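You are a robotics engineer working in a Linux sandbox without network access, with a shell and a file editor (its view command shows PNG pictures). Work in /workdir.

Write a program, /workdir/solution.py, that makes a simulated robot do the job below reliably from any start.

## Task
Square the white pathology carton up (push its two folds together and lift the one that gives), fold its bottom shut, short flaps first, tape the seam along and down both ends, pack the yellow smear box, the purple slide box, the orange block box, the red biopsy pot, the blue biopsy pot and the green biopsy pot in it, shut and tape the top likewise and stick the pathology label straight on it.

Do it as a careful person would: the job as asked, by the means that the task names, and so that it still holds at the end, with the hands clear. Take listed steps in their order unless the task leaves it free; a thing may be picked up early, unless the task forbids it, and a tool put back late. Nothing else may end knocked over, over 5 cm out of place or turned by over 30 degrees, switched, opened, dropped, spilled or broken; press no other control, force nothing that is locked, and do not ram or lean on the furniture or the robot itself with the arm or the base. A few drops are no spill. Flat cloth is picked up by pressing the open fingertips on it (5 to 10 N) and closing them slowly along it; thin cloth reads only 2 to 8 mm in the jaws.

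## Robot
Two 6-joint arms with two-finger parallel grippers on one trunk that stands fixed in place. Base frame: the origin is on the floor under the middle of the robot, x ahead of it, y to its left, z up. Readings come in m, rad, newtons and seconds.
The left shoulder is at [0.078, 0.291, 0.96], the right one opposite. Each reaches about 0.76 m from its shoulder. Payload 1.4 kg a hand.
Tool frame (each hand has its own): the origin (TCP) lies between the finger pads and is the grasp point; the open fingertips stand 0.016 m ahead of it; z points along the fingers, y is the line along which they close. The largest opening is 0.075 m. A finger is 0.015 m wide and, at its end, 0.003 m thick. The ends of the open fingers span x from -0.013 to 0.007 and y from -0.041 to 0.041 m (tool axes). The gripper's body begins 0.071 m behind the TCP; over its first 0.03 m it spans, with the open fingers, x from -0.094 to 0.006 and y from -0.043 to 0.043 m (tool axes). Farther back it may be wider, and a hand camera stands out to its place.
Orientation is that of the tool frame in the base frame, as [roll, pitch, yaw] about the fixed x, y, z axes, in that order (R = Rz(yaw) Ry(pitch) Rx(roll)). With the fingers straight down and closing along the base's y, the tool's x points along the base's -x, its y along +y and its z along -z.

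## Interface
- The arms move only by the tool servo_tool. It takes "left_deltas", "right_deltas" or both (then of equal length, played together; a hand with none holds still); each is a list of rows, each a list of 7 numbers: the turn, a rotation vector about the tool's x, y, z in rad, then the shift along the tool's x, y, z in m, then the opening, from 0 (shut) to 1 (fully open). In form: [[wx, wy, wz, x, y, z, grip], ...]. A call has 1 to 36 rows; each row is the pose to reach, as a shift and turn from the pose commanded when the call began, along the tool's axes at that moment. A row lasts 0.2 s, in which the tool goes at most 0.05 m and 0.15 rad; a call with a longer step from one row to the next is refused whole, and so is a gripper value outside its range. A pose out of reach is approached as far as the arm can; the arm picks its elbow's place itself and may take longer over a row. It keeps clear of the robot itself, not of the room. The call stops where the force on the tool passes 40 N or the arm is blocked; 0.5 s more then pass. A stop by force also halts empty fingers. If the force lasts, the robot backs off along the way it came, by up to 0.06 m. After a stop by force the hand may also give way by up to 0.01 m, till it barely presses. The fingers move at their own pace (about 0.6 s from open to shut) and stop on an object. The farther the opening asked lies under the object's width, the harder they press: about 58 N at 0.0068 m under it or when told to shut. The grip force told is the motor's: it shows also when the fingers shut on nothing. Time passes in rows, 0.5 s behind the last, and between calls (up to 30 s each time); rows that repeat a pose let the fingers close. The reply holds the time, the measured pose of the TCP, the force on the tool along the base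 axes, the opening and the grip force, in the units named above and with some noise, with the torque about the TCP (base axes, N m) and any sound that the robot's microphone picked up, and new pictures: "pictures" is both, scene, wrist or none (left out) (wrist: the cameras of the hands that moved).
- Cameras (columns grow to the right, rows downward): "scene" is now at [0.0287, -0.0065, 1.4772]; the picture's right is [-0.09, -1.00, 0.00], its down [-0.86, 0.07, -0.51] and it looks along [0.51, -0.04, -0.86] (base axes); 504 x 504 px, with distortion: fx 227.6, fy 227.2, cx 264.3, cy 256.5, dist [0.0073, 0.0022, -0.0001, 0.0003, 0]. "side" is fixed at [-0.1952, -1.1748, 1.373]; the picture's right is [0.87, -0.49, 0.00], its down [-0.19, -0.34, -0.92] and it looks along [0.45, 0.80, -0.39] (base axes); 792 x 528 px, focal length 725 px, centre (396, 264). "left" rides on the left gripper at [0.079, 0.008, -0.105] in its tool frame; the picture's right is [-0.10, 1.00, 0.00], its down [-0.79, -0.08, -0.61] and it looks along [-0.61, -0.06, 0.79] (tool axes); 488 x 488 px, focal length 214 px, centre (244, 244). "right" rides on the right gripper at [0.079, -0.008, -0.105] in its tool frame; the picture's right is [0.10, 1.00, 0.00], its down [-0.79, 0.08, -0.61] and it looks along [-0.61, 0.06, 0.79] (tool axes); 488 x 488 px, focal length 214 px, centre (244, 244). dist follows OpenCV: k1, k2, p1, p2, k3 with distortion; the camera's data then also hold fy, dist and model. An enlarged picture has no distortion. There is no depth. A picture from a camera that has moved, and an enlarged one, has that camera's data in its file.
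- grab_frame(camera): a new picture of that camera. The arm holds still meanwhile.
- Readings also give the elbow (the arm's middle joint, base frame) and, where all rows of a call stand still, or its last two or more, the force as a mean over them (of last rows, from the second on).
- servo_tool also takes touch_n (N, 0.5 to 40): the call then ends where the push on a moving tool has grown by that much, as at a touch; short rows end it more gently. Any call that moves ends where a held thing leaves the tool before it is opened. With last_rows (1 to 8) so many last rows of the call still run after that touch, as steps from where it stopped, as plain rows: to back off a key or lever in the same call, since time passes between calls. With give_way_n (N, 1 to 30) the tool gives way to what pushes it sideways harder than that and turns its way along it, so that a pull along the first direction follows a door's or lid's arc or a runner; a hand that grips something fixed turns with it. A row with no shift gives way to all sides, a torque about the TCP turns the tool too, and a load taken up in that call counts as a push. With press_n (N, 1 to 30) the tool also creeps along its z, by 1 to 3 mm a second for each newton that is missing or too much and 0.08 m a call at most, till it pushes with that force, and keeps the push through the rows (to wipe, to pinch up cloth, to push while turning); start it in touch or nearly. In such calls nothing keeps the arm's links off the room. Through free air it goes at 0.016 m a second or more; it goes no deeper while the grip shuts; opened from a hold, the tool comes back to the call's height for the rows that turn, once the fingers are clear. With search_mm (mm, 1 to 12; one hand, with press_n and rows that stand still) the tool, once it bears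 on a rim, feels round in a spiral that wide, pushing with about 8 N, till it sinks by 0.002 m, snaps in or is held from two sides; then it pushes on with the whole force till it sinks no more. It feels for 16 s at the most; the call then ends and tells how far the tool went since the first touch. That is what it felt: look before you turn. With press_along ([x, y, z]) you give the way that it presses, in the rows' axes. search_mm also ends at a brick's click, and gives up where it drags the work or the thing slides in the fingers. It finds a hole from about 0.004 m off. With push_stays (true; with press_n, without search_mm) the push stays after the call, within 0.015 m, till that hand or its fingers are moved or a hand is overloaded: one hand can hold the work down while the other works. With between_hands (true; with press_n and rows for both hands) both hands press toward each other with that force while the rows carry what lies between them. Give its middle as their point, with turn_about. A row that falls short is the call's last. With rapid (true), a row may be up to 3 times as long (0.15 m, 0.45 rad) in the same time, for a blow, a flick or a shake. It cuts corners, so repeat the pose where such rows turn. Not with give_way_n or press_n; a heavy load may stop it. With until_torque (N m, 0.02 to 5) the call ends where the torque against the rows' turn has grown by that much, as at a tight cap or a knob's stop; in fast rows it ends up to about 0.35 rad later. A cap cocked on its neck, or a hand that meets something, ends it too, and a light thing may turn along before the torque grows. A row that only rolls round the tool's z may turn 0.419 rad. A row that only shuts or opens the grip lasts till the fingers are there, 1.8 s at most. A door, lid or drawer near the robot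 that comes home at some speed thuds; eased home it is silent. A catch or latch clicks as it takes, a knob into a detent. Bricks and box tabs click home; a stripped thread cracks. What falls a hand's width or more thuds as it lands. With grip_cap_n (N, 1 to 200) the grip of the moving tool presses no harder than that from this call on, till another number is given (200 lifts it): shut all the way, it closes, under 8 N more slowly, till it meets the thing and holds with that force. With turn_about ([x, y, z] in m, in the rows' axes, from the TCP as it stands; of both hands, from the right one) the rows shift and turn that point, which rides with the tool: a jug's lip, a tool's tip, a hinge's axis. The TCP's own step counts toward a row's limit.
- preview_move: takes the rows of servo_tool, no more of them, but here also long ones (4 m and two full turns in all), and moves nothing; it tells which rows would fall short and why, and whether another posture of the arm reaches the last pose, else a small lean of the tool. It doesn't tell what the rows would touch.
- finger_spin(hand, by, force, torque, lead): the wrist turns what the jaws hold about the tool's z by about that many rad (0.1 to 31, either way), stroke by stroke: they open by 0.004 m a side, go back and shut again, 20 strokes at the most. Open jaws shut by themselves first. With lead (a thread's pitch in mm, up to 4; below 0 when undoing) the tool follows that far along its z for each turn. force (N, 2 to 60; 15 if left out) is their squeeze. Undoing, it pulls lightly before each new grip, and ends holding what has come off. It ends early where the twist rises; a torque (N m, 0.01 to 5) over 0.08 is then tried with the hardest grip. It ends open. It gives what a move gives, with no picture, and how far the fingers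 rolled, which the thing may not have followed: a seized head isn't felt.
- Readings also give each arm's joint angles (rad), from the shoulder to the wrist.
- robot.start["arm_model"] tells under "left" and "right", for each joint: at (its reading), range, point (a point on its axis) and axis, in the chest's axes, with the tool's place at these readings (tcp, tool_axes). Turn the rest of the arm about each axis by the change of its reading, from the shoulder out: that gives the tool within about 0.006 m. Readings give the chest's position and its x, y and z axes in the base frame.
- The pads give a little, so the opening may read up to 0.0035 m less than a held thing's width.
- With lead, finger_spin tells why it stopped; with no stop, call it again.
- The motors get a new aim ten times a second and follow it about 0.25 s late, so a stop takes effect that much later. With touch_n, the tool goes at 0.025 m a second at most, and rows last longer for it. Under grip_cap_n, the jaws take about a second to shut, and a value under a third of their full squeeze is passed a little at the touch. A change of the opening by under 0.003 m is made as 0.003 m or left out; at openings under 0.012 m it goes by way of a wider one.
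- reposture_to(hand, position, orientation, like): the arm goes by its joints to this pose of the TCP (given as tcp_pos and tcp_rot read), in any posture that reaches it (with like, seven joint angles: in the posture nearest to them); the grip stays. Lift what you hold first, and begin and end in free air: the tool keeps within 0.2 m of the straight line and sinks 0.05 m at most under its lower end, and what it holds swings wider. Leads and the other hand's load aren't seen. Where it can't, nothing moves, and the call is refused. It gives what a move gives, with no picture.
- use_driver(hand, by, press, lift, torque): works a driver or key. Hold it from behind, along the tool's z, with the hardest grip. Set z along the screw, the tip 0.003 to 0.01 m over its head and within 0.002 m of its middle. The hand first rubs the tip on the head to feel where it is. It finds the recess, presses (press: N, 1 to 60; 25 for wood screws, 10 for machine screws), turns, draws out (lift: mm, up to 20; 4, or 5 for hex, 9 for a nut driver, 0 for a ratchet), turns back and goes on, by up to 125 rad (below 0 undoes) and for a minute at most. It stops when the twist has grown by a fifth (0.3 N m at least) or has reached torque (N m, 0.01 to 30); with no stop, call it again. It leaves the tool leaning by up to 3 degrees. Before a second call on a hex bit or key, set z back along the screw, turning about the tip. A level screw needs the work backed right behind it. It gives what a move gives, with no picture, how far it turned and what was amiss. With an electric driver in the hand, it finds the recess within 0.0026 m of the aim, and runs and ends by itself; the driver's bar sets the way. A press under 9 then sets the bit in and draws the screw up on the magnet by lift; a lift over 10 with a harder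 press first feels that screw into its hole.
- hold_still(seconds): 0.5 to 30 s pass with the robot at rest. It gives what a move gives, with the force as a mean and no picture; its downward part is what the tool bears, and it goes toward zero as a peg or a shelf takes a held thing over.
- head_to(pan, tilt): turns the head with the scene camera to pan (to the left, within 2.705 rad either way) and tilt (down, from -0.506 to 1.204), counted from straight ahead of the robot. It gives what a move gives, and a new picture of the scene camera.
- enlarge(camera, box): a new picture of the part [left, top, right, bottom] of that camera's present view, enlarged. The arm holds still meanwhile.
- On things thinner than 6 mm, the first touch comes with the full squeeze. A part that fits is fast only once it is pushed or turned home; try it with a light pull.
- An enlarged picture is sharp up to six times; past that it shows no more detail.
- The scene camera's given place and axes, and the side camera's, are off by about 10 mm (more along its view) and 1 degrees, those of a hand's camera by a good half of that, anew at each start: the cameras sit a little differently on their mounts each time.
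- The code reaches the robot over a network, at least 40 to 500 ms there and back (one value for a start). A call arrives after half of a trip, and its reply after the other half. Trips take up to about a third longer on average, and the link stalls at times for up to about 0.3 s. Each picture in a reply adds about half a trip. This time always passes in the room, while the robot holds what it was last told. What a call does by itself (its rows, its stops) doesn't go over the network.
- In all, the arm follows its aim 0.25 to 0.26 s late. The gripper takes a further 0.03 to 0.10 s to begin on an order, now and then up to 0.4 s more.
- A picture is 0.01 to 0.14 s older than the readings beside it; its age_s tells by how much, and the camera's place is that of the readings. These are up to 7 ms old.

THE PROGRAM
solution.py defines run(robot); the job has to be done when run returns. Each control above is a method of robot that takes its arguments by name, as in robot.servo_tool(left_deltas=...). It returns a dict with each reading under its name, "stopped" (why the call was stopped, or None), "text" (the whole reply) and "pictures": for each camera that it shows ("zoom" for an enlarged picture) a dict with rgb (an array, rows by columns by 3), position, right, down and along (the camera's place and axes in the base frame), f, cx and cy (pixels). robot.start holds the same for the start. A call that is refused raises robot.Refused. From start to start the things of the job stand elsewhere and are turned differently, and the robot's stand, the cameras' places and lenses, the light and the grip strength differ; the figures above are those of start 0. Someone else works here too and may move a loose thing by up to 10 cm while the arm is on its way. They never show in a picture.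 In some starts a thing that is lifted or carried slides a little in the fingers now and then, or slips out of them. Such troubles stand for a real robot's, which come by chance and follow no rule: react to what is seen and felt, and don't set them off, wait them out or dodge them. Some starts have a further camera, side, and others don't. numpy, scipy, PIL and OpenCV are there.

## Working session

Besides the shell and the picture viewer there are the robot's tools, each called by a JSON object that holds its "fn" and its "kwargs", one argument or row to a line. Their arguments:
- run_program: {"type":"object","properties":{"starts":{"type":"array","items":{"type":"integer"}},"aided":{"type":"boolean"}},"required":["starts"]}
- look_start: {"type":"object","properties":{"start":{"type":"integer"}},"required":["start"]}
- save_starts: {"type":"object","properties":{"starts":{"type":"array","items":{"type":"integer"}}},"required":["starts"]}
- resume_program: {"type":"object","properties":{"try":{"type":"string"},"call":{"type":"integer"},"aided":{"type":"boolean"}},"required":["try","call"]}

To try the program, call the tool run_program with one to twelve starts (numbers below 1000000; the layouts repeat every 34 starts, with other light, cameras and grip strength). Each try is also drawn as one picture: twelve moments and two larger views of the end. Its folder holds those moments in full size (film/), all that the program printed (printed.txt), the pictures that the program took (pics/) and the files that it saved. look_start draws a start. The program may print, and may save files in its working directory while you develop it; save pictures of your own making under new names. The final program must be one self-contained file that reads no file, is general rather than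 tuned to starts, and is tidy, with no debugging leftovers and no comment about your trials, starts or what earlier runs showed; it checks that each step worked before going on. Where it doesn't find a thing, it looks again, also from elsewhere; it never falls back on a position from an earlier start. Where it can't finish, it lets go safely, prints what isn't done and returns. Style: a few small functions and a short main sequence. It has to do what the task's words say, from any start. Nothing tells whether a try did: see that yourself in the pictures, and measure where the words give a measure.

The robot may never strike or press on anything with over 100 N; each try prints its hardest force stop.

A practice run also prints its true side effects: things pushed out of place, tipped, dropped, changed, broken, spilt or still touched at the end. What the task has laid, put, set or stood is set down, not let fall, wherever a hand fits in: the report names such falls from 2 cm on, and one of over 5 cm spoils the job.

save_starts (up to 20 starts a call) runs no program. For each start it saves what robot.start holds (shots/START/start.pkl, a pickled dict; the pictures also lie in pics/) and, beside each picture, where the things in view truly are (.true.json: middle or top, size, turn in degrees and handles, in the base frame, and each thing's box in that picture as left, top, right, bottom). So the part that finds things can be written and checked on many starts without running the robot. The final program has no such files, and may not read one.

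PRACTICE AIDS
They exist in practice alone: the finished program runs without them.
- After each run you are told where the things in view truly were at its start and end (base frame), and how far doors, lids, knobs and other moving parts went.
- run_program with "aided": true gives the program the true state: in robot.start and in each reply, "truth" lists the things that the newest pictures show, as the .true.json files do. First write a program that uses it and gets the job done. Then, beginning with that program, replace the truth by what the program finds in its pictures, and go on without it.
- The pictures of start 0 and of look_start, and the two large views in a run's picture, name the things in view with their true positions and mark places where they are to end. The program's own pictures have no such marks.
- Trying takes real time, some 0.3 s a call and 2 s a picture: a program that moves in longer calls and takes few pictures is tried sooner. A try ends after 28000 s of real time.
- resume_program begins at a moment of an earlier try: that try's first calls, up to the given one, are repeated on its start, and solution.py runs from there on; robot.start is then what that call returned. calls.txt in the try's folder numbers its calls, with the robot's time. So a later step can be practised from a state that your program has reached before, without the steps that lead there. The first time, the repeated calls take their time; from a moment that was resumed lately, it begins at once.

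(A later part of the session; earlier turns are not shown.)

```bash
cd /workdir && sed -n '/== shorts/,/== tape /p' runs/126_start2045/log.txt | sed '/== tape /q' | grep -v "^$\|   fit" | sed -E 's/ (bw|rw|[a-z]tf)=[-0-9]*//g; s/out of reach, approached as far as the arm can//; s/\(the readings.*//' | cut -c1-150 | awk '/would meet/{n++; if (n%6!=1) next} {print}' | head -70; cat src/d_tape.py
```

```text
== shorts 498
== gunturn 516
   way 7 left [1, 1, 48]
   98 pressed l[2 2 1]   99 84  bbf=82 fbf=-1 lbf=89 lw=91 rbf=89 [0.446, -0.102, 0.866] -32.0 90 l[0 1 0]
   102 84  bbf=46 fbf=82 lbf=89 lw=90 rbf=89 [0.445, -0.106, 0.866] -34.0 90 l[0 -2 2] r[3 -1 0]
== longs 584
   107 held  bbf=90 fbf=90 lbf=90 lw=89 rbf=90 [0.444, -0.106, 0.866] -33.0 90 l[-7 2 -8]
   NOTE 610 tape ["right hand : row 1 (row 1: the arm would meet the robot's body; short by 0.005 m and 0.0 rad)"]
   NOTE 616 tape ["right hand : row 1 (row 1: the arm would meet the robot's body; short by 0.041 m and 0.035 rad)"]
   NOTE 621 tape ['stopped in row 3 (right hand): the force on the tool passed its limit at 62 N 
   RETRY 622 tape tape:2002 fetch_gu:1902 take_gun:1851 check_st:384 stopped in row 3 (right hand): the force on the tool passed 
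   ASTRAY 635 tape right 13 0.0
   ASTRAY 636 tape right 2 0.0
   way 7 left [1, 1, 20]
   ASTRAY 659 tape left 10 0.0
   ASTRAY 660 tape left 5 0.0
   117 held  bbf=89 fbf=90 lbf=90 lw=90 rbf=90 [0.448, -0.104, 0.866] -33.0 90 l[-6 8 -9] r[2 -1 6]
   NOTE 680 tape ["right hand : row 1 (row 1: the arm would meet the robot's body; short by 0.014 m and 0.0 rad)"]
   NOTE 686 tape ["right hand : row 1 (row 1: the arm would meet the robot's body; short by 0.041 m and 0.017 rad)"]
   RETRY 691 tape tape:2002 fetch_gu:1902 take_gun:1851 check_st:384 stopped in row 2 (right hand): the force on the tool passed 
   way 7 left [1, 1, 20]
   ASTRAY 727 tape left 16 0.0
   ASTRAY 728 tape left 6 0.0
   129 held  bbf=90 fbf=90 lbf=90 lw=90 rbf=90 [0.437, -0.112, 0.866] -35.0 90 l[-6 6 -9] r[1 -3 -2]
   NOTE 751 tape ["right hand : row 1 (row 1: the arm would meet the robot's body; short by 0.019 m and 0.0 rad)"]
   NOTE 757 tape ["right hand : row 1 (row 1: the arm would meet the robot's body; short by 0.044 m and 0.035 rad)"]
   NOTE 763 tape ["right hand : row 1 (row 1: the arm would meet the robot's body; short by 0.047 m and 0.017 rad)"]
   NOTE 766 tape ['stopped in row 2 (right hand): the force on the tool passed its limit at 51 N 
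   RETRY 767 tape tape:2002 fetch_gu:1902 take_gun:1860 check_st:384 stopped in row 2 (right hand): the force on the tool passed 
   139 held  bbf=53 fbf=58 lbf=88 lw=90 rbf=88 [0.418, -0.084, 0.866] -38.0 90 l[-31 -10 -8] r[-1 0 -3]
   NOTE 794 tape ['stopped in row 7 (left hand): the held thing left the tool; the commanded pose is now the measured one']
   RETRY 794 tape tape:2001 hold_shu:1731 check_st:384 stopped in row 7 (left hand): the held thing left the tool; 
   way 7 left [1, 1, 20]
   150 held  bbf=90 fbf=90 lbf=90 lw=90 rbf=90 [0.447, -0.103, 0.866] -33.0 90 l[-7 5 -9]
   NOTE 850 tape ['the right forearm leant on something, up to 5 N']
   NOTE 851 tape ['the right forearm leant on something, up to 9 N']
   NOTE 852 tape ['the right forearm leant on something, up to 15 N']
   NOTE 853 tape ['the right forearm leant on something, up to 18 N']
   NOTE 854 tape ['the right forearm leant on something, up to 13 N']
   ASTRAY 857 tape right 9 4.1
   ASTRAY 858 tape right 3 4.1
   true-model H, C, roller [0 3 7] [0 2 6] [1 1 5]
[-3 2 0]rip[0 2 2]rip[0 3 -4][0 4 0][0 4 0]rip[-3 0 1][0 -7 -5]rip[4 -6 -6]rip[4 -6 -5]rip[2 -1 -5]rip[0 -5 -5]   157 beside  bbf=90 fbf=90 lbf=90 lw=
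[-3 5 -5]rip[-2 8 -4]rip[1 3 -4]rip[-3 8 -3]rip[0 0 -3]rip[-3 -1 -4]rip   158 behind  bbf=90 fbf=90 lbf=90 lw=90 rbf=90 [0.447, -0.103, 0.866] -33.0 9
   steep 58
[3 3 -1][-6 -3 0][-4 -8 -1]rip[-1 -8 -9][-1 -7 -11]rip[-3 -7 -3][-1 -7 3][-1 -7 -1]   159 rolled  bbf=90 fbf=90 lbf=90 lw=90 rbf=90 [0.447, -0.103, 0.
   160 cut 48  bbf=90 fbf=90 lbf=90 lw=90 rbf=90 [0.447, -0.104, 0.866] -33.0 90 l[-2 1 -1] r[3 3 7]
   161 cut 40 snap bbf=90 fbf=90 lbf=90 lw=90 rbf=90 [0.447, -0.104, 0.866] -33.0 90 l[-2 1 -1] r[4 3 9]
   162 taped  bbf=90 fbf=90 lbf=90 lw=90 rbf=90 [0.447, -0.104, 0.866] -33.0 90 l[-3 1 -1] r[13 -2 10]
   164 tape [0.94 0.86]
== tape 936


# ---------------------------------------------------------------- the tape

GRIPPED = np.diag([1., -1, -1])
TAPING_HOLD = 0.05, GRIPPED
ROLLER = np.array([0.2345, -0.034, 0])


def gun_shape(place, axes):
    """Spheres that cover the tape gun, for a tool that is at place on its handle with these axes."""
    roll = [((0.126 + 0.04 * cosd(a), 0.025 + 0.04 * sind(a), z) for z in (-0.015, 0.015)) for a in range(0, 360, 45)]
    shape = beads(((-0.05, 0, 0), (0.07, 0, 0), 0.015), ((0.2345, -0.034, -0.016), (0.2345, -0.034, 0.016), 0.013),
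                  ((0.07, 0, -0.023), (0.23, -0.03, -0.023), 0.006), *[(*ends, 0.014) for ends in roll])
    return np.column_stack([(shape[:, :3] - [place, 0, 0]) @ axes, shape[:, 3]])


def on_handle(gun, place, axes, up=0):
    """The right hand's pose on the handle of the lying gun."""
    return gun.at(place, 0, up), gun.axes @ axes


def handle_leeway(bot, place, axes, *guns):
    return bot.leeway('right', [on_handle(gun, place, axes, up) for gun in guns for up in (0, 0.05)], 0.9, GUN)


def carrying(bot, *guns):
    """The hold (place, axes) from behind the handle with which the hand best reaches the gun at these poses."""
    holds = {pitch: (0.03, lean(*np.eye(3)[:2], pitch)) for pitch in (0, 15, -15, 30, -30, 42)}
    return holds[max(holds, key=lambda pitch: handle_leeway(bot, *holds[pitch], *guns) - abs(pitch) / 4000)]


def take_gun(bot, scene, hold):
    """Lift the gun by its handle; hold gives the hold for the gun's pose."""
    arm = bot.arm['right']
    arm.tip = np.zeros(3)
    for _ in range(3):
        gun = approach(bot, scene.find_gun, lambda gun: {'right': (*on_handle(gun, *hold(gun), 0.05), 0.9)},
                       lambda: scene.close_up(scene.hand_view('right'), gun_wire, scene.gun))
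        scene.hold = place, axes = hold(gun)
        bot.go('right', *on_handle(gun, place, axes), speed=0.06)
        bot.settle('right')
        bot.go('right', grip=0, rest=4, grip_cap_n=200)
        if arm.holds(0.022):
            arm.take(4.1, np.array([0.117 - place, 0.01, 0]) @ axes, gun_shape(place, axes))
            bot.go('right', *on_handle(gun, place, axes, 0.035), speed=0.08)
            if arm.holds(0.022):
                for name in GUN:
                    del bot.things[name]
                return
        arm.drop()
        bot.move({'right': [(None, None, 0.9), (None,), on_handle(gun, place, axes, 0.06)]})
    raise Trouble('the tape gun does not stay in the hand')


def lay_gun(bot, scene, gun):
    put_down(bot, 'right', *on_handle(gun, *scene.hold), 0.8)
    scene.expect_gun(gun)


def gun_rest(bot, scene):
    """A free place where the hand can lay the gun down and take it the other way round."""
    arm = bot.arm['right']
    radius, facing, roll = grid(np.arange(0.24, 0.45, 0.02), np.arange(-90, 50, 3), [-104, -90, -76, 76, 90, 104]).T
    places = np.column_stack([arm.chain.points[0, :2] + radius[:, None] * np.column_stack([cosd(facing), sind(facing)]), facing + roll])
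    points = np.vstack([patch(0.06, 0.055) + [0.13, 0.025, 0], patch(0.04, 0.025) + [0.21, -0.025, 0], patch(0.06, 0.025)]) + (TABLE + 0.025) * Z
    work = [scene.spot(pose).block(0.085, 0.125, 0, 1) for pose in (FOLDING, TAPING)]
    room = scene.room(poses_spread(places, points), np.arange(len(points)) < 81, [scene.box.block(0.08, 0.115, -1, 1), bot.things['feeder'], *work])
    cost = 10 * (0.045 - room).clip(0) + 0.2 * np.linalg.norm(places[:, :2] - scene.home.top[:2], axis=1)
    with arm.bare():
        for values in places[cost.argsort()[:400]]:
            gun = Pose(values, values[2], TABLE + 0.029)
            if all(handle_leeway(bot, *hold, gun) > 0.003 for hold in (TAPING_HOLD, scene.hold)):
                dev('rest', gun.values, room[(places == values).all(1)][0])
                return gun
    raise Trouble('there is no room to turn the tape gun')


def turn_gun(bot, scene):
    """Lay the gun so that the hand can take it the other way round, which the wrist needs for taping."""
    take_gun(bot, scene, lambda gun: carrying(bot, gun))
    scene.home = scene.home if scene.rest else scene.gun
    scene.rest = gun_rest(bot, scene)
    lay_gun(bot, scene, scene.rest)


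def fetch_gun(bot, scene):
    def hold(gun):
        if handle_leeway(bot, *TAPING_HOLD, gun) < -0.012:
            raise Unseen('the tape gun does not lie ready')
        return TAPING_HOLD

    try:
        take_gun(bot, scene, hold)
    except Unseen:
        turn_gun(bot, scene)
        take_gun(bot, scene, hold)


def return_gun(bot, scene):
    """Put the gun back where it lay when it was first taken."""
    for _ in range(3):
        take_gun(bot, scene, lambda gun: carrying(bot, gun, scene.home))
        lay_gun(bot, scene, scene.home)
        bot.park()
        if scene.find_gun().off(scene.home) < 0.045:
            return
    raise Trouble('the tape gun is not back in its place')


def roll_along(bot, stops, into, force, drag=NO_PUSH):
    """Roll the tape on along a face through the stops (p, R), at the depth that is felt."""
    arm = bot.arm['right']
    for p, R in stops:
        bot.go('right', p + into * ((arm.goal - p) @ into), R, push=force * into + drag, speed=0.04, rest=0)
        arm.learn(into)
        dev('roll', arm.at - p)
        if abs((arm.goal - p) @ into) > 0.035:
            raise Trouble('the roller has lost the carton')


def tape_up(bot, box, gun):
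    """Roll the tape up the right end, and bring the roller round the edge without pressing on it."""
    arm, V = bot.arm['right'], box.V
    R = gun(next((tilt for tilt in (-25, -22) if arm.reaches((box.at(0, -0.15, -0.047), gun(tilt)), (box.at(0, -0.135, 0.02), gun(tilt)))), -19))
    bot.go('right', box.at(0, -0.15, -0.047), R, speed=0.1)
    bot.settle('right', tries=3)
    bot.go('right', box.at(0, -0.128, -0.05), speed=0.04)
    roll_along(bot, [(box.at(0, -0.125, z), R) for z in (-0.05, -0.04, -0.03, -0.02, -0.01)], V, 7)
    p = arm.goal
    bot.move({'right': [(p + 0.01 * Z, None, None, 4 * V), (p + 0.02 * Z, None, None, V), (p + 0.034 * Z + 0.004 * V, None, None, NO_PUSH)]}, speed=0.03)
    bot.settle('right', within=0.006)
    bot.go('right', p + 0.034 * Z + 0.024 * V, speed=0.03)
    bot.settle('right', within=0.006)


def hold_down(bot, box, u, v, skew, pitch, tilt):
    """Move the left fingers to another place on the carton's top, and hold it down there."""
    askew = box.moved(0, 0, 0, skew)
    bot.move({'left': [(None, None, None, NO_PUSH), (bot.arm['left'].goal + 0.025 * Z,),
                       (box.at(u, v, 0.03), lean(-askew.V, askew.U, pitch, tilt), 0), (box.at(u, v, 0.015),)]}, speed=0.08)
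    bot.settle('left')
    bot.move({'left': [(box.at(u, v, 0.003),), (None, None, None, -18 * Z)]}, speed=0.04)


def tape_along(bot, box, gun):
    """Roll the tape along the seam. The left fingers make room, and then hold near the seam again, lest the carton turn round them."""
    roll_along(bot, [(box.at(0, -0.098, 0.014), gun(-25))], -Z, 3)
    roll_along(bot, [(box.at(0, v, 0.014), gun(-25)) for v in (-0.096, -0.08, -0.06, -0.04, -0.02)], -Z, 8)
    hold_down(bot, box, 0.063, 0.065, -18, 56, -45)
    dev('beside')
    roll_along(bot, [(box.at(0, v, 0.014), gun(tilt)) for v, tilt in ((0, -20), (0.02, -10), (0.04, 0), (0.06, 15), (0.08, 28), (0.098, 38))], -Z, 8)
    hold_down(bot, box, 0.023, 0.028, -35, 62, -35)
    dev('behind')


def tape_down(bot, box, gun):
    """Bring the roller round the far edge, roll the tape down the left end, and tilt the gun until its blade cuts."""
    arm, V = bot.arm['right'], box.V
    p = arm.goal
    steep = max(tilt for tilt in (46, 50, 54, 58) if tilt == 46 or arm.reaches((box.at(0, 0.11, -0.065), gun(tilt)), (box.at(0, 0.13, -0.02), gun(tilt))))
    dev('say', 'steep', steep)
    bot.move({'right': [(p + 0.008 * V, None, None, -3 * Z), (p + 0.02 * V, None, None, NO_PUSH)]}, speed=0.03)
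    for beyond in (0.035, 0.047, 0.059):
        bot.go('right', p + beyond * V - 0.006 * Z, gun(46), push=NO_PUSH, speed=0.03)
        bot.track([{'right': (p + beyond * V - 0.03 * Z, gun(steep), None, NO_PUSH)}], speed=0.03, within=0.003, most=3)
        dev('roll', arm.at - arm.goal)
        if arm.at[2] < p[2] - 0.02:
            break
    down = (arm.goal - box.top)[2]
    bot.go('left', push=4 * V - 18 * Z)
    for force in (2, 6):
        roll_along(bot, [(box.at(0, 0.125, down), gun(steep))], -V, force)
    roll_along(bot, [(box.at(0, 0.125, down - z), gun(steep)) for z in (0.005, 0.012, 0.02, 0.03, 0.04)], -V, 6, -1.5 * Z)
    dev('rolled')
    for tilt in (48, 40, 32, 24):
        bot.go('right', R=gun(tilt), push=-4 * V, spin=0.3)
        dev('cut', tilt)
        if bot.heard('snap'):
            break
    bot.move({'right': [(None, None, None, NO_PUSH), (arm.goal + 0.02 * V, gun(42)), (arm.goal + 0.02 * V + 0.1 * Z, gun(20))]}, speed=0.08)


def tape(bot, scene):
    """Hold the long flaps shut, and run one strip up the right end, along the seam and down the left end."""
    def gun(tilt):
        aside = np.interp(tilt, [38, 55], [0, 1]) * np.interp(box.top[2], [UPRIGHT, UPTURNED], [6, -1])
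        return turn(np.radians(aside) * box.V) @ np.column_stack([-Z, -box.V, -box.U]) @ yawed(tilt) @ lie.T

    left, right = bot.arm['left'], bot.arm['right']
    shift_box(bot, scene, TAPING, 0.035)
    bot.park('right')
    box = hold_shut(bot, scene)
    fetch_gun(bot, scene)
    right.tip, lie = GRIPPED @ (ROLLER - [TAPING_HOLD[0], 0, 0]), GRIPPED
    bot.travel('right', box.at(-0.1, -0.17, -0.01), gun(-25), speed=0.18)
    middle, lie = scene.sight_gun(*TAPING_HOLD)
    right.tip, lie = middle + lie @ ROLLER, GRIPPED @ turn(turn_of(GRIPPED @ lie) / 2)
    dev('roller')
    tape_up(bot, box, gun)
    tape_along(bot, box, gun)
    scene.taped = True
    tape_down(bot, box, gun)
    dev('taped')
    bot.move({'left': [(None, None, None, NO_PUSH), (left.goal + 0.03 * Z,), (left.goal + 0.04 * Z + 0.07 * box.U,)]})
    bot.park('left')
    lay_gun(bot, scene, scene.rest)
    bot.park()
    if not scene.shows_tape():
        raise Trouble('the seam is not taped')
```

```bash
cd /workdir && ls && wc -l src/*.py && cat src/c_job.py
```

```text
__pycache__
body.py
build.sh
cnt
collect.py
conf.json
dev.py
dry.sh
e1.py
e2.py
e3.py
e4.py
e5.py
e6.py
e7.py
ed.py
fake
go.sh
h.py
kin.py
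lay.py
main.py
merge.sh
mkfake.py
mot.py
off.py
old_src12
old_src13
old_src14
old_src15
old_src16
old_src17
old_src19
old_src20
old_src7
old_src8
pics
rect.py
resume.txt
rp.py
runs
s1.py
s10.py
s2.py
s3.py
s4.py
s5.py
s6.py
s7.py
s8.py
s9.py
safe_104.py
safe_124.py
sheet.sh
sheetn.sh
shots
solution.py
src
stale
start0
t1.py
t10.py
t11.py
t12.py
t13.py
t14.py
t15.py
t16.py
t17.py
t18.py
t19.py
t2.py
t20.py
t21.py
t22.py
t23.py
t24.py
t25.py
t26.py
t27.py
t28.py
t29.py
t3.py
t30.py
t31.py
t32.py
t33.py
t34.py
t35.py
t36.py
t37.py
t38.py
t4.py
t5.py
t6.py
t7.py
t8.py
t9.py
tools_m.py
use.sh
v
vt.py
   520 src/a_motion.py
   151 src/b_eyes.py
   634 src/b_scene.py
   503 src/c_job.py
   210 src/d_tape.py
   195 src/e_pack.py
   109 src/f_label.py
    51 src/y_job.py
    40 src/z_main.py
  2413 total


# ---------------------------------------------------------------- the carton

TIP = np.array([-0.0035, 0, 0.016])
FOLDING, CLOSING = Pose((0.425, 0), 20, 0), Pose((0.488, -0.025), 62, 0)
TAPING, LABELLING = Pose((0.486, -0.04), 57, 0), Pose((0.49, 0), 10, 0)


def approach(bot, find, poses, close_up=lambda: None, known=None):
    """Bring hands to the poses (p, R, grip) that belong to a thing, and look again from there until it stays where it is."""
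    thing, before = known or find(), None
    for _ in range(5):
        for h, pose in poses(thing).items():
            bot.travel(h, *pose[:3])
        if before is not None and thing.off(before) < 0.025:
            bot.settle(*poses(thing), tries=3)
            return thing
        before, thing = thing, close_up() or find()
    raise Trouble('a thing does not stay in its place')


def put_down(bot, h, p, R, grip):
    """Set what a hand holds down, with the tool at this pose, and let go of it."""
    arm = bot.arm[h]
    arm.tip = np.zeros(3)
    bot.travel(h, p + 0.035 * Z, R, speed=0.15)
    bot.settle(h)
    bot.go(h, p + 0.003 * Z, speed=0.05)
    arm.drop()
    bot.move({h: [(p,), (p, R)]}, rest=0)
    bot.release(h, grip)
    bot.go(h, p + 0.06 * Z)


def withdraw(bot):
    """Lift what is held, stop pressing, let go, put the held things back (but for the label) and bring the hands aside."""
    for h, arm in sorted(bot.arm.items(), key=lambda item: -item[1].weight):
        arm.restart()
        if not arm.holds(arm.span):
            arm.drop()
        if not len(arm.cargo):
            bot.release(h, arm.grip or min(1, arm.width / 0.075 + 0.25))
        for step in [0.035 * Z] * 4 if arm.weight else [0.004 * Z - 0.02 * arm.R[:, 2]] * 3:
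            with contextlib.suppress(NoWay):
                bot.go(h, arm.goal + step, speed=0.08, rest=0)
    bot.park()
    for h, arm in bot.arm.items():
        if arm.weight:
            put_down(bot, h, *arm.source, min(1, (arm.span + 0.025) / 0.075))
    bot.park()


def slide_flat(bot, scene):
    """Press on the flat carton with both hands and slide it to where they can get at its folds."""
    needs = np.vstack([patch(0.1, 0.16), grid([-0.03, 0.015], [0.198, -0.208], [0])])
    goal = scene.spot(Pose((0.42, 0), 5, TABLE), needs, 30, 16)

    def pressing(flat, share=0, z=None, force=0):
        swing, z = np.clip(goal.angle - flat.angle, -45, 45), z or 0.05 + 0.15 * sind(scene.gape)
        halfway, line = (Pose(flat.top + t * (goal.top - flat.top), swing * (t - 0.5), TABLE) for t in (share / 2, share))
        pitches = {s: np.interp(halfway.at(0, 0.1 * s, 0)[0], [0.28, 0.38, 0.52, 0.62], [-10, 25, 25, 40]) for _, s in ENDS}
        return {h: (line.at(0, 0.1 * s, z), lean(line.U, -s * line.V, pitches[s], 20), 0, -force * Z) for h, s in ENDS}

    for _ in range(5):
        flat = scene.find_flat()
        if scene.gape > 20 or flat.off(goal) < 0.035 and np.diff(scene.lack(np.array([goal.values, flat.values]), needs)) < 0.006:
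            return
        bot.use(TIP)
        flat = approach(bot, scene.find_flat, pressing, known=flat)
        beyond = 1 + 0.005 / flat.off(goal)
        bot.both([pressing(flat, 0, 0.009), pressing(flat, 0, 0.009, 6)], speed=0.04)
        bot.both([pressing(flat, share, 0.009, 6) for share in (0.3, 0.7, beyond)], speed=0.05)
        bot.both([pressing(flat, beyond, 0.009), pressing(flat, beyond)], speed=0.08)
        scene.expect_box(Pose(goal.top, flat.angle + np.clip(goal.angle - flat.angle, -45, 45), TABLE))


def swung(flat, a):
    """How far the right fold has moved when the carton is a degrees open."""
    return 0.15 * ((1 - cosd(a)) * flat.V + sind(a) * Z)


def diagonal(a):
    return np.hypot(0.22 + 0.15 * cosd(a), 0.15 * sind(a))


def touch_folds(bot, scene, height):
    """Set the left fingertips on the table against one fold, and a right fingertip against the other, so high over the table."""
    left, right = bot.arm['left'], bot.arm['right']

    def at_folds(flat, z=0.05):
        frames = {tilt: turn(np.radians(tilt) * flat.U) @ lean(flat.U, flat.V, 20) for tilt in (-38, -32, -26, 16)}
        tilt = max((-38, -32, -26), key=lambda tilt: bot.leeway('left', [(flat.at(0, 0.197, 0.003), frames[tilt])], 0, ['carton']) - tilt / 2500)
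        return {'left': (flat.at(0, 0.197, z + 0.003), frames[tilt], 0), 'right': (flat.at(0, -0.198, z) + swung(flat, scene.gape), frames[16], 1)}

    left.tip, right.tip = np.array([0.002, -0.003, 0.016]), np.array([0.002, -0.0375, 0.016])
    flat = approach(bot, scene.find_flat, at_folds)
    bot.both([at_folds(flat, 0.02)])
    bot.settle()
    bot.move({h: [pose, (None, None, None, -3 * Z)] for h, pose in at_folds(flat, 0).items()}, speed=0.03)
    pl, pr = np.r_[left.goal[:2], left.at[2]], np.r_[right.goal[:2], right.at[2] + height]
    for inward in (0.001, 0.005, 0.01, 0.015, 0.021):
        bot.go('right', pr + inward * flat.V, push=NO_PUSH, speed=0.02)
        for _ in range(2):
            if abs(right.at[2] - pr[2]) > 0.001:
                bot.settle('right', within=0, tries=1)
    bot.go('left', pl - 0.004 * flat.V, speed=0.015)
    bot.move({'left': [(None, None, None, -4 * flat.V - 2 * Z)], 'right': [(None, None, None, 4 * flat.V)]}, speed=0.03)
    dev('say', 'touch', np.linalg.norm(right.at - left.at), right.at[2] - pr[2], left.at[2], pr[2], np.degrees(np.arcsin(left.R[:, 2] @ flat.V)), flat.values, scene.gape)
    return flat


def lift_fold(bot, flat, gape, most):
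    """Push the two folds together and lift the right one, with less force as the carton gives. Tells where that fold lay."""
    left, right = bot.arm['left'], bot.arm['right']
    start, excess = right.at - swung(flat, gape), np.linalg.norm(right.at - left.at) - diagonal(gape)
    most = min(most, 0.15 / right.softness(flat.V))
    steps = [(gape + min(0.7 * force, 11), force) for force in np.linspace(8, most, 6)] + [(a, most) for a in (16, 22, 29, 37, 46, 55) if a > gape + 12]

    def gives(a, force):
        p = start + swung(flat, a) - 0.012 * Z * np.clip(a / 45 - 0.2, 0, 1)
        push = force * unit(np.r_[right.at[:2], p[2]] - left.at)
        bot.move({'left': [(None, None, None, push * [1, 1, 0] - 3 * Z)], 'right': [(p, None, None, -push)]}, speed=0.04)
        slip = diagonal(a) + excess - np.linalg.norm(right.at - left.at) - 0.0007 * (force - 4)
        dev('gape', a, force, slip, right.at - start)
        return -0.02 < slip < 0.018

    if abs(excess) < 0.016 and all(gives(a, min(force, 5.6 / sind(a))) for a, force in steps):
        return start
    bot.move({'left': [(None, None, None, -2 * flat.V - 2 * Z)], 'right': [(None, None, None, 2 * flat.V)]})
    bot.move({'left': [(left.at, None, None, NO_PUSH)], 'right': [(start + swung(flat, gape + 4), None, None, flat.V)]}, speed=0.06)
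    bot.move({'left': [(left.goal + 0.01 * flat.V,)], 'right': [(right.goal - 0.02 * flat.V, None, None, NO_PUSH)]}, speed=0.06)
    raise Trouble('the carton does not open')


def square_up(bot, scene):
    """Open the carton and fold it past square, as it springs back."""
    def fold(a, along, down):
        return start + swung(flat, a) - 0.012 * Z, None, None, along * flat.V - down * Z

    slide_flat(bot, scene)
    height, force = ((0.0075, 22), (0.006, 26), (0.009, 26))[bot.tries % 3]
    flat = touch_folds(bot, scene, height)
    scene.pried = True
    start = lift_fold(bot, flat, scene.gape, force)
    angles = [a for a in range(60, 96, 5) if a > scene.gape + 10]
    bot.move({'left': [(None, None, None, -2 * flat.V - 3 * Z)], 'right': [fold(a, max(2, 10 - a / 10), (a - 47) / 6) for a in angles]}, speed=0.06)
    bot.go('right', *fold(98, 0.5, 10))
    dev('square')
    bot.move({'left': [(None, None, None, NO_PUSH), (bot.arm['left'].goal + 0.03 * flat.V + 0.04 * Z,)]})
    scene.expect_box(flat.moved(0, 0.075).raised(LYING))
    try:
        bot.park('left')
        bot.move({'right': [fold(a, 0, 10) for a in range(100, 121, 5)]}, speed=0.06)
        bot.move({'right': [fold(a, 0, 8) for a in range(125, 141, 5)]}, speed=0.06, rest=30)
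        dev('overfolded')
        bot.move({'right': [fold(a, 0, 2) for a in range(140, 84, -5)]}, speed=0.08)
        bot.move({'right': [(fold(a, 0, 0)[0] + way, None, None, NO_PUSH) for a, way in ((85, 0.005 * Z), (75, 0.012 * Z), (85, 0.05 * (Z - flat.V)))]}, speed=0.05)
        bot.park()
        dev('left')
        scene.find_box()
        if abs(scene.skew) > 12:
            raise Trouble('the carton springs back')
    except Trouble:
        scene.gape = 70
        scene.expect_box(flat)
        raise


def overturn(bot, scene, move, goal):
    """Make a move that is to leave the carton at the goal with its open end showing, and see which way up it is then."""
    before = scene.box, scene.flaps
    try:
        move()
        scene.expect_box(goal)
        bot.park()
    except Trouble as trouble:
        dev('retry', trouble)
        with contextlib.suppress(Trouble):
            withdraw(bot)
    if not scene.shows_box(goal, np.zeros(4)):
        scene.shows_box(*before)
        raise Trouble('the carton has not turned over')


def stand_up(bot, scene, rim):
    """Pinch the upper flap at the lying carton's near end, and stand the carton with that end up."""
    box = scene.spot(FOLDING.raised(rim), np.vstack([STANDING, grid([-0.135], [-0.04, 0.04], [0])]), 15)

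    def way(tube, side, pitch, skew, steep):
        def across(U, pitch):
            return frame(sind(pitch) * U - cosd(pitch) * Z, side * np.cross(Z, U))

        def tilted(share, up):
            tall, a = rim - TABLE + 0.068, share * (32 + 8 * steep if rim == UPTURNED else 20)
            p = box.at(0.153 * cosd(a) - tall * sind(a) - 0.0765, 0, TABLE - rim + tall * cosd(a) + 0.153 * sind(a) + up)
            return p, across(box.U, np.interp(share, [0, 1], [40, 38] if steep else [25, 30]))

        R = across(tube.U, pitch)
        p = tube.at(-0.0505, 0, 0) - 0.056 * R[:, 2]
        low, inward = p - 0.044 * cosd(pitch) * Z, 0.4 * side * max(-side * p[1], 0) * np.array([0, 1, 0])
        poses = [(low - 0.04 * tube.U, R), (low, R), (p, R), (p + 0.11 * Z + inward, R), tilted(1, 0.025), tilted(1, -0.002)]
        return [(p, R @ turn([0, np.radians(skew), 0])) for p, R in poses + [tilted(share, -0.005) for share in (0.7, 0.45, 0.25, 0.05)]]

    def carry():
        scene.find_box()
        holds = [(h, side, pitch, skew, steep) for pitch in (55, 62, 68, 50) for steep in (0, 1) for skew in (0, 20, -20) for h, side in ENDS[::-1]]
        merits = [min(0.008, bot.leeway(h, way(scene.box, *hold), 1, ['carton'])) - k / 5000 for k, (h, *hold) in enumerate(holds)]
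        h, *hold = holds[np.argmax(merits)]
        dev('stand', h, hold, max(merits))
        if max(merits) < -0.5:
            raise NoWay('the carton is out of reach')
        arm = bot.arm[h]
        poses = way(approach(bot, scene.find_box, lambda tube: {h: (*way(tube, *hold)[0], 1)}, known=scene.box), *hold)
        bot.move({h: poses[1:3]}, speed=0.06)
        bot.go(h, grip=0, rest=7, grip_cap_n=20)
        bot.move({h: poses[3:5]}, speed=0.12)
        dev('carried')
        bot.move({h: poses[5:6]}, speed=0.04)
        dev('down')
        bot.release(h, 0.4)
        dev('released')
        bot.move({h: [(*pose, grip) for pose, grip in zip(poses[6:], (0.4, 0.4, 0.6, 0.8))]}, speed=0.06)
        dev('stood')
        bot.go(h, arm.goal - 0.06 * arm.R[:, 2], speed=0.08)

    bot.use(np.zeros(3))
    overturn(bot, scene, carry, box)


def on_flap(hinge, inward, R, a, force, grip=0, radius=0.057):
    """The fingertip's waypoint for pressing a flap to a degrees from upright."""
    along, out = sind(a) * inward + cosd(a) * Z, sind(a) * Z - cosd(a) * inward
    gap = 0.002 + 0.0095 * abs(R[:, 0] @ out) + 0.003 * abs(R[:, 1] @ out)
    return hinge + radius * along + gap * out, R, grip, -force * out


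def spread_long_flaps(bot, scene):
    """Bend both long flaps outward at once; while they lean in, the short flaps catch on their edges."""
    def tips(box, u=0.05, z=0.11):
        return {h: (box.at(-s * u, 0.012 * s, z), lean(-s * box.V, box.U, 45, 10 - 10 * s), 0) for h, s in ENDS}

    bot.use(TIP)
    box = approach(bot, scene.find_box, tips)
    bot.both([tips(box, 0.05, 0.05), tips(box, 0.097, 0.048)], speed=0.05, rest=8)
    dev('spread')
    bot.both([tips(box, 0.055, 0.05), tips(box, 0.055, 0.13)], speed=0.1)


def plough(bot, scene, h, side):
    """Push a short flap in, with the other hand behind the carton."""
    other = HANDS[h == 'left']

    def ready(box):
        n = -side * box.V
        R = lean(-n, box.U, 53, 15) if other == 'left' else lean(-n, box.U, np.interp(box.top[2], [UPRIGHT, UPTURNED], [22, 35]), 20) @ yawed(180)
        return {other: (box.at(0, -0.149 * side, -0.04), R, 1),
                h: (box.at(0.012, 0.1865 * side, 0.035), lean(n, box.U, 2.5 * side - 7.5, 25), 0)}

    bot.use(TIP)
    box = approach(bot, scene.find_box, ready)
    U, n, R = box.U, -side * box.V, bot.arm[h].R
    hinge, stop = box.at(0.012, 0.1115 * side, 0), box.at(0, -0.119 * side, -0.04)
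    bot.go(other, stop, speed=0.1)
    bot.settle()
    way = [(hinge - 0.045 * n + 0.033 * Z,), (hinge - 0.015 * n + 0.033 * Z, R, 0, 2.5 * n - 3 * Z), (hinge + 0.02 * n + 0.033 * Z,)]
    way += [on_flap(hinge, n, R, 60, 4.5)] + [on_flap(hinge, n, lean(n, U, 0, 20), a, 4.5) for a in (75, 90)]
    bot.move({h: way, other: [(stop, None, 1, -f * n) for f in (0, 2, 2, 1.5, 0.5, 0)]}, speed=0.04)
    dev('ploughed')
    bot.move({h: [on_flap(hinge, n, lean(n, U, 0, 20), a, 0) for a in (70, 50)] + [(hinge + 0.11 * Z - 0.03 * n, lean(n, U, 20, 30))],
              other: [(stop,), (stop,), (stop + 0.04 * n + 0.03 * Z,)]}, speed=0.1)
    scene.expect_flap(LEFT if side > 0 else RIGHT, 45)


def fold_short_flaps(bot, scene):
    """Plough each short flap in, then fold both far past square, as they spring back."""
    def pressed(box, a, force, up=0):
        pitch = np.interp(a, [110, 135, 160], [38, 32, 19])
        return {h: on_flap(box.at(0.012, 0.1115 * s, up), -s * box.V, lean(-s * box.V, box.U, pitch, 17), a, force, radius=0.06) for h, s in ENDS}

    shift_box(bot, scene, FOLDING, 0.05, 15)
    if bot.tries or max(scene.flaps[[FAR, NEAR]]) > -99:
        spread_long_flaps(bot, scene)
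    for (h, side), flap in zip(ENDS[::-1], (RIGHT, LEFT)):
        if scene.flaps[flap] < 25:
            plough(bot, scene, h, side)
            scene.find_box(flap)
        if scene.flaps[flap] < 15:
            raise Trouble('a short flap does not go in')
    bot.use(TIP)
    box = approach(bot, scene.find_box, lambda box: pressed(box, 30, 0, 0.03), known=scene.box)
    bot.both([pressed(box, 45, 0), pressed(box, 70, 4)] + [pressed(box, a, a / 24) for a in (90, 105, 120, 135)], speed=0.05, rest=2)
    dev('overfolded')
    bot.both([pressed(box, a, 0) for a in (110, 90, 75)] + [pressed(box, 75, 0, 0.085)], speed=0.1)
    for flap in (LEFT, RIGHT):
        scene.expect_flap(flap, 85)
    bot.park()
    scene.find_box(LEFT, RIGHT)
    if min(scene.flaps[[LEFT, RIGHT]]) < 65:
        raise Trouble('the short flaps do not stay down')


def pinched(box, side, a, back=0, down=0):
    """The left hand's waypoint for holding a long flap by its left end, folded to a degrees."""
    along = cosd(a) * Z - side * sind(a) * box.U
    R = turn(np.radians(10) * (a / 84) ** 3 * box.U) @ frame(-cosd(20) * box.V - sind(20) * along, -along)
    return box.at(0.0765 * side, 0.086, 0) + 0.045 * along - back * R[:, 2], R, None, -down * Z


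def pinch(bot, scene, h, pose):
    """Close a hand's fingertips on a flap; pose gives the waypoint for a carton and a distance back along the fingers."""
    bot.arm[h].tip = TIP
    box = approach(bot, scene.find_box, lambda box: {h: (*pose(box, 0.06)[:2], 0.5)})
    bot.move({h: [pose(box, 0)]}, speed=0.08)
    bot.go(h, grip=0, rest=6, grip_cap_n=30)
    return box


def let_go(bot, h):
    arm = bot.arm[h]
    bot.release(h, 0.4)
    bot.go(h, arm.goal - 0.06 * arm.R[:, 2])


def shift_box(bot, scene, place, within=0.025, swing=0, avoid=()):
    """Slide the carton to a place: by a long flap, in as many pinches as the hands need, or between the hands once it is taped."""
    def held(box, end, side, pitch, back=0):
        a = max(scene.flaps[FAR if side > 0 else NEAR], 0)
        along, out = cosd(a) * Z - side * sind(a) * box.U, end * box.V
        R = frame(-cosd(pitch) * out - sind(pitch) * along, sind(pitch) * out - cosd(pitch) * along)
        return box.at(0.0765 * side, (0.045 if pitch > 30 else 0.086) * end, 0) + 0.048 * along - back * R[:, 2], R

    def path(box):
        return [Pose(values, values[2], box.top[2]) for values in np.linspace(box.values, goal.values, 7)]

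    def merit(h, *hold):
        poses = [held(scene.box, *hold, 0.06)] + [held(box, *hold) for box in path(scene.box)]
        count = next((k for k, pose in enumerate(poses) if bot.leeway(h, [pose], 0.5, ['carton']) < 0.002), len(poses))
        return count - 1 if count < len(poses) or bot.arm[h].reaches(held(goal, *hold, 0.06)) else count - 1.5

    goal = scene.spot(place.raised(scene.box.top[2]), swing=swing, avoid=avoid)
    for _ in range(5):
        if scene.find_box(FAR, NEAR).off(goal) < within:
            return
        if scene.taped:
            slide_clasped(bot, scene, goal)
            continue
        bot.park()
        bot.use(TIP)
        pitches = (20, 10, 28) if min(scene.flaps[[FAR, NEAR]]) > 25 else (48, 33, 65, 85)
        ways = [(h, end, side * end, pitch) for pitch in pitches for side in (1, -1) for h, end in ENDS]
        count, _, (h, *hold) = max((merit(*way), -k, way) for k, way in enumerate(ways))
        dev('way', count, h, hold)
        if count < 2:
            break
        stops = path(pinch(bot, scene, h, lambda box, back: held(box, *hold, back)))[1:int(count)]
        bot.move({h: [held(box, *hold) for box in stops]}, speed=0.06, spin=0.35)
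        scene.expect_box(stops[-1], 0, scene.flaps)
        let_go(bot, h)
    raise Trouble('the carton cannot be slid to its place')


def press_short_flaps(bot, box):
    """Press both short flaps down with the open right fingers, which go in beyond the middle to miss the near flap's edge."""
    arm, box = bot.arm['right'], box.moved(0, (0, 0.005, -0.005)[bot.tries % 3])
    arm.tip = TIP
    bot.travel('right', box.at(-0.012, 0, 0.1), lean(box.U, box.V, 36), 1)
    bot.go('right', box.at(0.02, 0, 0.035))
    bot.settle('right')
    bot.move({'right': [(box.at(0.02, 0, -0.018),), (box.at(-0.012, 0, -0.018),)]}, speed=0.05)
    dev('peek', 'pressed', box.top, 0.4)
    if arm.at[2] > box.top[2] + 0.004:
        raise Trouble('the short flaps do not go down')


def fold_long_flap(bot, scene, side):
    """Fold a long flap with a pinch; for the first, the right fingers keep the short flaps out of its way."""
    flap = FAR if side > 0 else NEAR
    start, first = max(scene.flaps[flap], 0), max(scene.flaps[[FAR, NEAR]]) < 20
    bot.park('right')
    box = pinch(bot, scene, 'left', lambda box, back: pinched(box, side, start, back))
    if first:
        press_short_flaps(bot, box)
    with contextlib.suppress(Stopped):
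        bot.move({'left': [pinched(box, side, a, 0, 4) for a in np.linspace(start, 45, 4)[1:]]}, speed=0.05, spin=0.4)
    if first:
        bot.move({'right': [(box.at(-0.015, 0, 0.1),), (box.at(-0.06, -0.06, 0.13),)]})
    with contextlib.suppress(Stopped):
        bot.move({'left': [pinched(box, side, a, 0, 6) for a in (60, 72, 84)]}, spin=0.4, rest=40)
    dev('84')
    bot.move({'left': [pinched(box, side, a) for a in (65, 45)]}, spin=0.4)
    let_go(bot, 'left')
    scene.expect_flap(flap, 43)


def fold_long_flaps(bot, scene):
    shift_box(bot, scene, CLOSING, 0.025 + 0.02 * (max(scene.flaps[[FAR, NEAR]]) > 25))
    for side, flap in ((1, FAR), (-1, NEAR)):
        if scene.flaps[flap] < 35:
            fold_long_flap(bot, scene, side)
    bot.park()
    scene.find_box(FAR, NEAR)
    if min(scene.flaps[[FAR, NEAR]]) < 35:
        raise Trouble('the long flaps do not stay down')


def hold_shut(bot, scene):
    """Press both long flaps shut with the open left fingers, one on each."""
    arm = bot.arm['left']

    def over(box, z, grip=1, force=0, share=1):
        middle = 0.038 * (sind(scene.flaps[NEAR]) - sind(scene.flaps[FAR]))
        return box.at(share * middle, 0.06, z), lean(-box.V, box.U, 38), grip, -force * Z

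    arm.tip = TIP
    for _ in range(3):
        box = approach(bot, lambda: scene.find_box(FAR, NEAR), lambda box: {'left': over(box, 0.08)})
        bot.move({'left': [over(box, 0.066)]}, speed=0.04)
        bot.settle('left', within=0.001)
        bot.move({'left': [over(box, 0.04), over(box, 0.025, 0.9, 6, 0.5), over(box, 0.01, 0.7, 18, 0)]}, speed=0.04, rest=3)
        scene.expect_box(box, 0, SHUT)
        dev('held')
        box = scene.find_box(FAR, NEAR)
        if min(scene.flaps[[FAR, NEAR]]) > 75:
            return box
        bot.move({'left': [(None, None, None, NO_PUSH), (arm.goal + 0.1 * Z,)]}, speed=0.06)
        scene.expect_box(box, 0, [43, 88] * 2)
    raise Trouble('the long flaps do not shut')


def clasped(p, angle, share=0, gap=0, force=5):
    """Waypoints for a finger pad of each hand on the carton's two ends; share is how far the hands have turned for carrying it."""
    U, V, _ = yawed(angle).T
    pitches, tilt = 15 + (1 - share) * np.array([25, 42]), 28 + 4 * share
    return {h: (p + s * (0.113 + gap) * V, frame(cosd(tilt) * (sind(a) * U - cosd(a) * Z) - s * sind(tilt) * V, -cosd(a) * U - sind(a) * Z),
                1, -s * force * V) for (h, s), a in zip(ENDS, pitches)}


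def clasp_place(bot, box):
    """The middle between the hands on the shut carton; it lies farther from the edge when they have slipped off before."""
    return box.moved(0.004 * min(bot.tries, 2) - 0.057, 0, -0.015)


def clasp(bot, scene):
    """Take the shut carton between the hands by the near top corners of its ends. Gives the middle between them."""
    bot.park()
    for h, s in ENDS:
        bot.arm[h].tip = np.array([-0.003, s * 0.0375, 0.016])
    box = approach(bot, scene.find_box, lambda box: clasped(box.at(-0.075, 0, -0.002), box.angle, 0, 0.018))
    grip = clasp_place(bot, box)
    bot.both([clasped(grip.top, box.angle, 0, 0.012, 0)], speed=0.06)
    bot.settle()
    carry_clasped(bot, [clasped(grip.top, box.angle, 0, -0.003, 0), clasped(grip.top, box.angle)], 0.03)
    dev('squeezed')
    return grip


def carry_clasped(bot, steps, speed=0.05):
    bot.both(steps, speed=speed)
    dev('say', 'clasp', np.linalg.norm(bot.arm['left'].at - bot.arm['right'].at))
    if np.linalg.norm(bot.arm['left'].at - bot.arm['right'].at) < 0.2:
        raise Trouble('the carton is not between the hands')


def unclasp(bot, p, angle, share):
    bot.both([clasped(p + up * Z, angle, share * part, gap, 0) for up, part, gap in ((0, 1, 0), (0, 1, 0.02), (0.05, 0.5, 0.03))], speed=0.08)


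def tip_over(bot, scene):
    """Lift the carton by its near side, and let it down on its far side."""
    tube = scene.spot(Pose((0.4865, 0), 8, LYING), patch(0.15, 0.113))
    edge, width = tube.moved(-0.1265, 0).raised(TABLE), 0.0765 + (tube.top - clasp_place(bot, tube).top) @ tube.U

    def corner(a):
        return edge.at(0.162 * sind(a) - width * cosd(a), 0, 0.162 * cosd(a) + width * sind(a))

    def carry():
        grip = clasp(bot, scene)
        lift = [clasped(np.r_[(grip.top + (corner(54) - grip.top) * t)[:2], corner(min(54 * t, 40))[2] + 0.012],
                        grip.angle + (edge.angle - grip.angle) * t, t) for t in np.linspace(0, 1, 7)[1:]]
        carry_clasped(bot, lift[:2])
        carry_clasped(bot, lift[2:])
        dev('hanging')
        bot.both([clasped(corner(a), edge.angle, 1) for a in range(54, 91, 9)], speed=0.05)
        dev('tipped')
        unclasp(bot, corner(90), edge.angle, 1)

    overturn(bot, scene, carry, tube)
    scene.taped = False


def slide_clasped(bot, scene, box):
    grip, goal = clasp(bot, scene), clasp_place(bot, box)
    carry_clasped(bot, [clasped(np.r_[values[:2], goal.top[2]], values[2]) for values in np.linspace(grip.values, goal.values, 6)[1:]])
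    dev('turned')
    scene.expect_box(box, 0, SHUT)
    unclasp(bot, goal.top, goal.angle, 0)
    bot.park()


def turn_box(bot, scene):
    """Slide the shut carton round to where the right hand can lay the label along it, clear of the tape gun's own place."""
    shift_box(bot, scene, LABELLING, 0.035, avoid=gun_blocks(scene.home).values())
```

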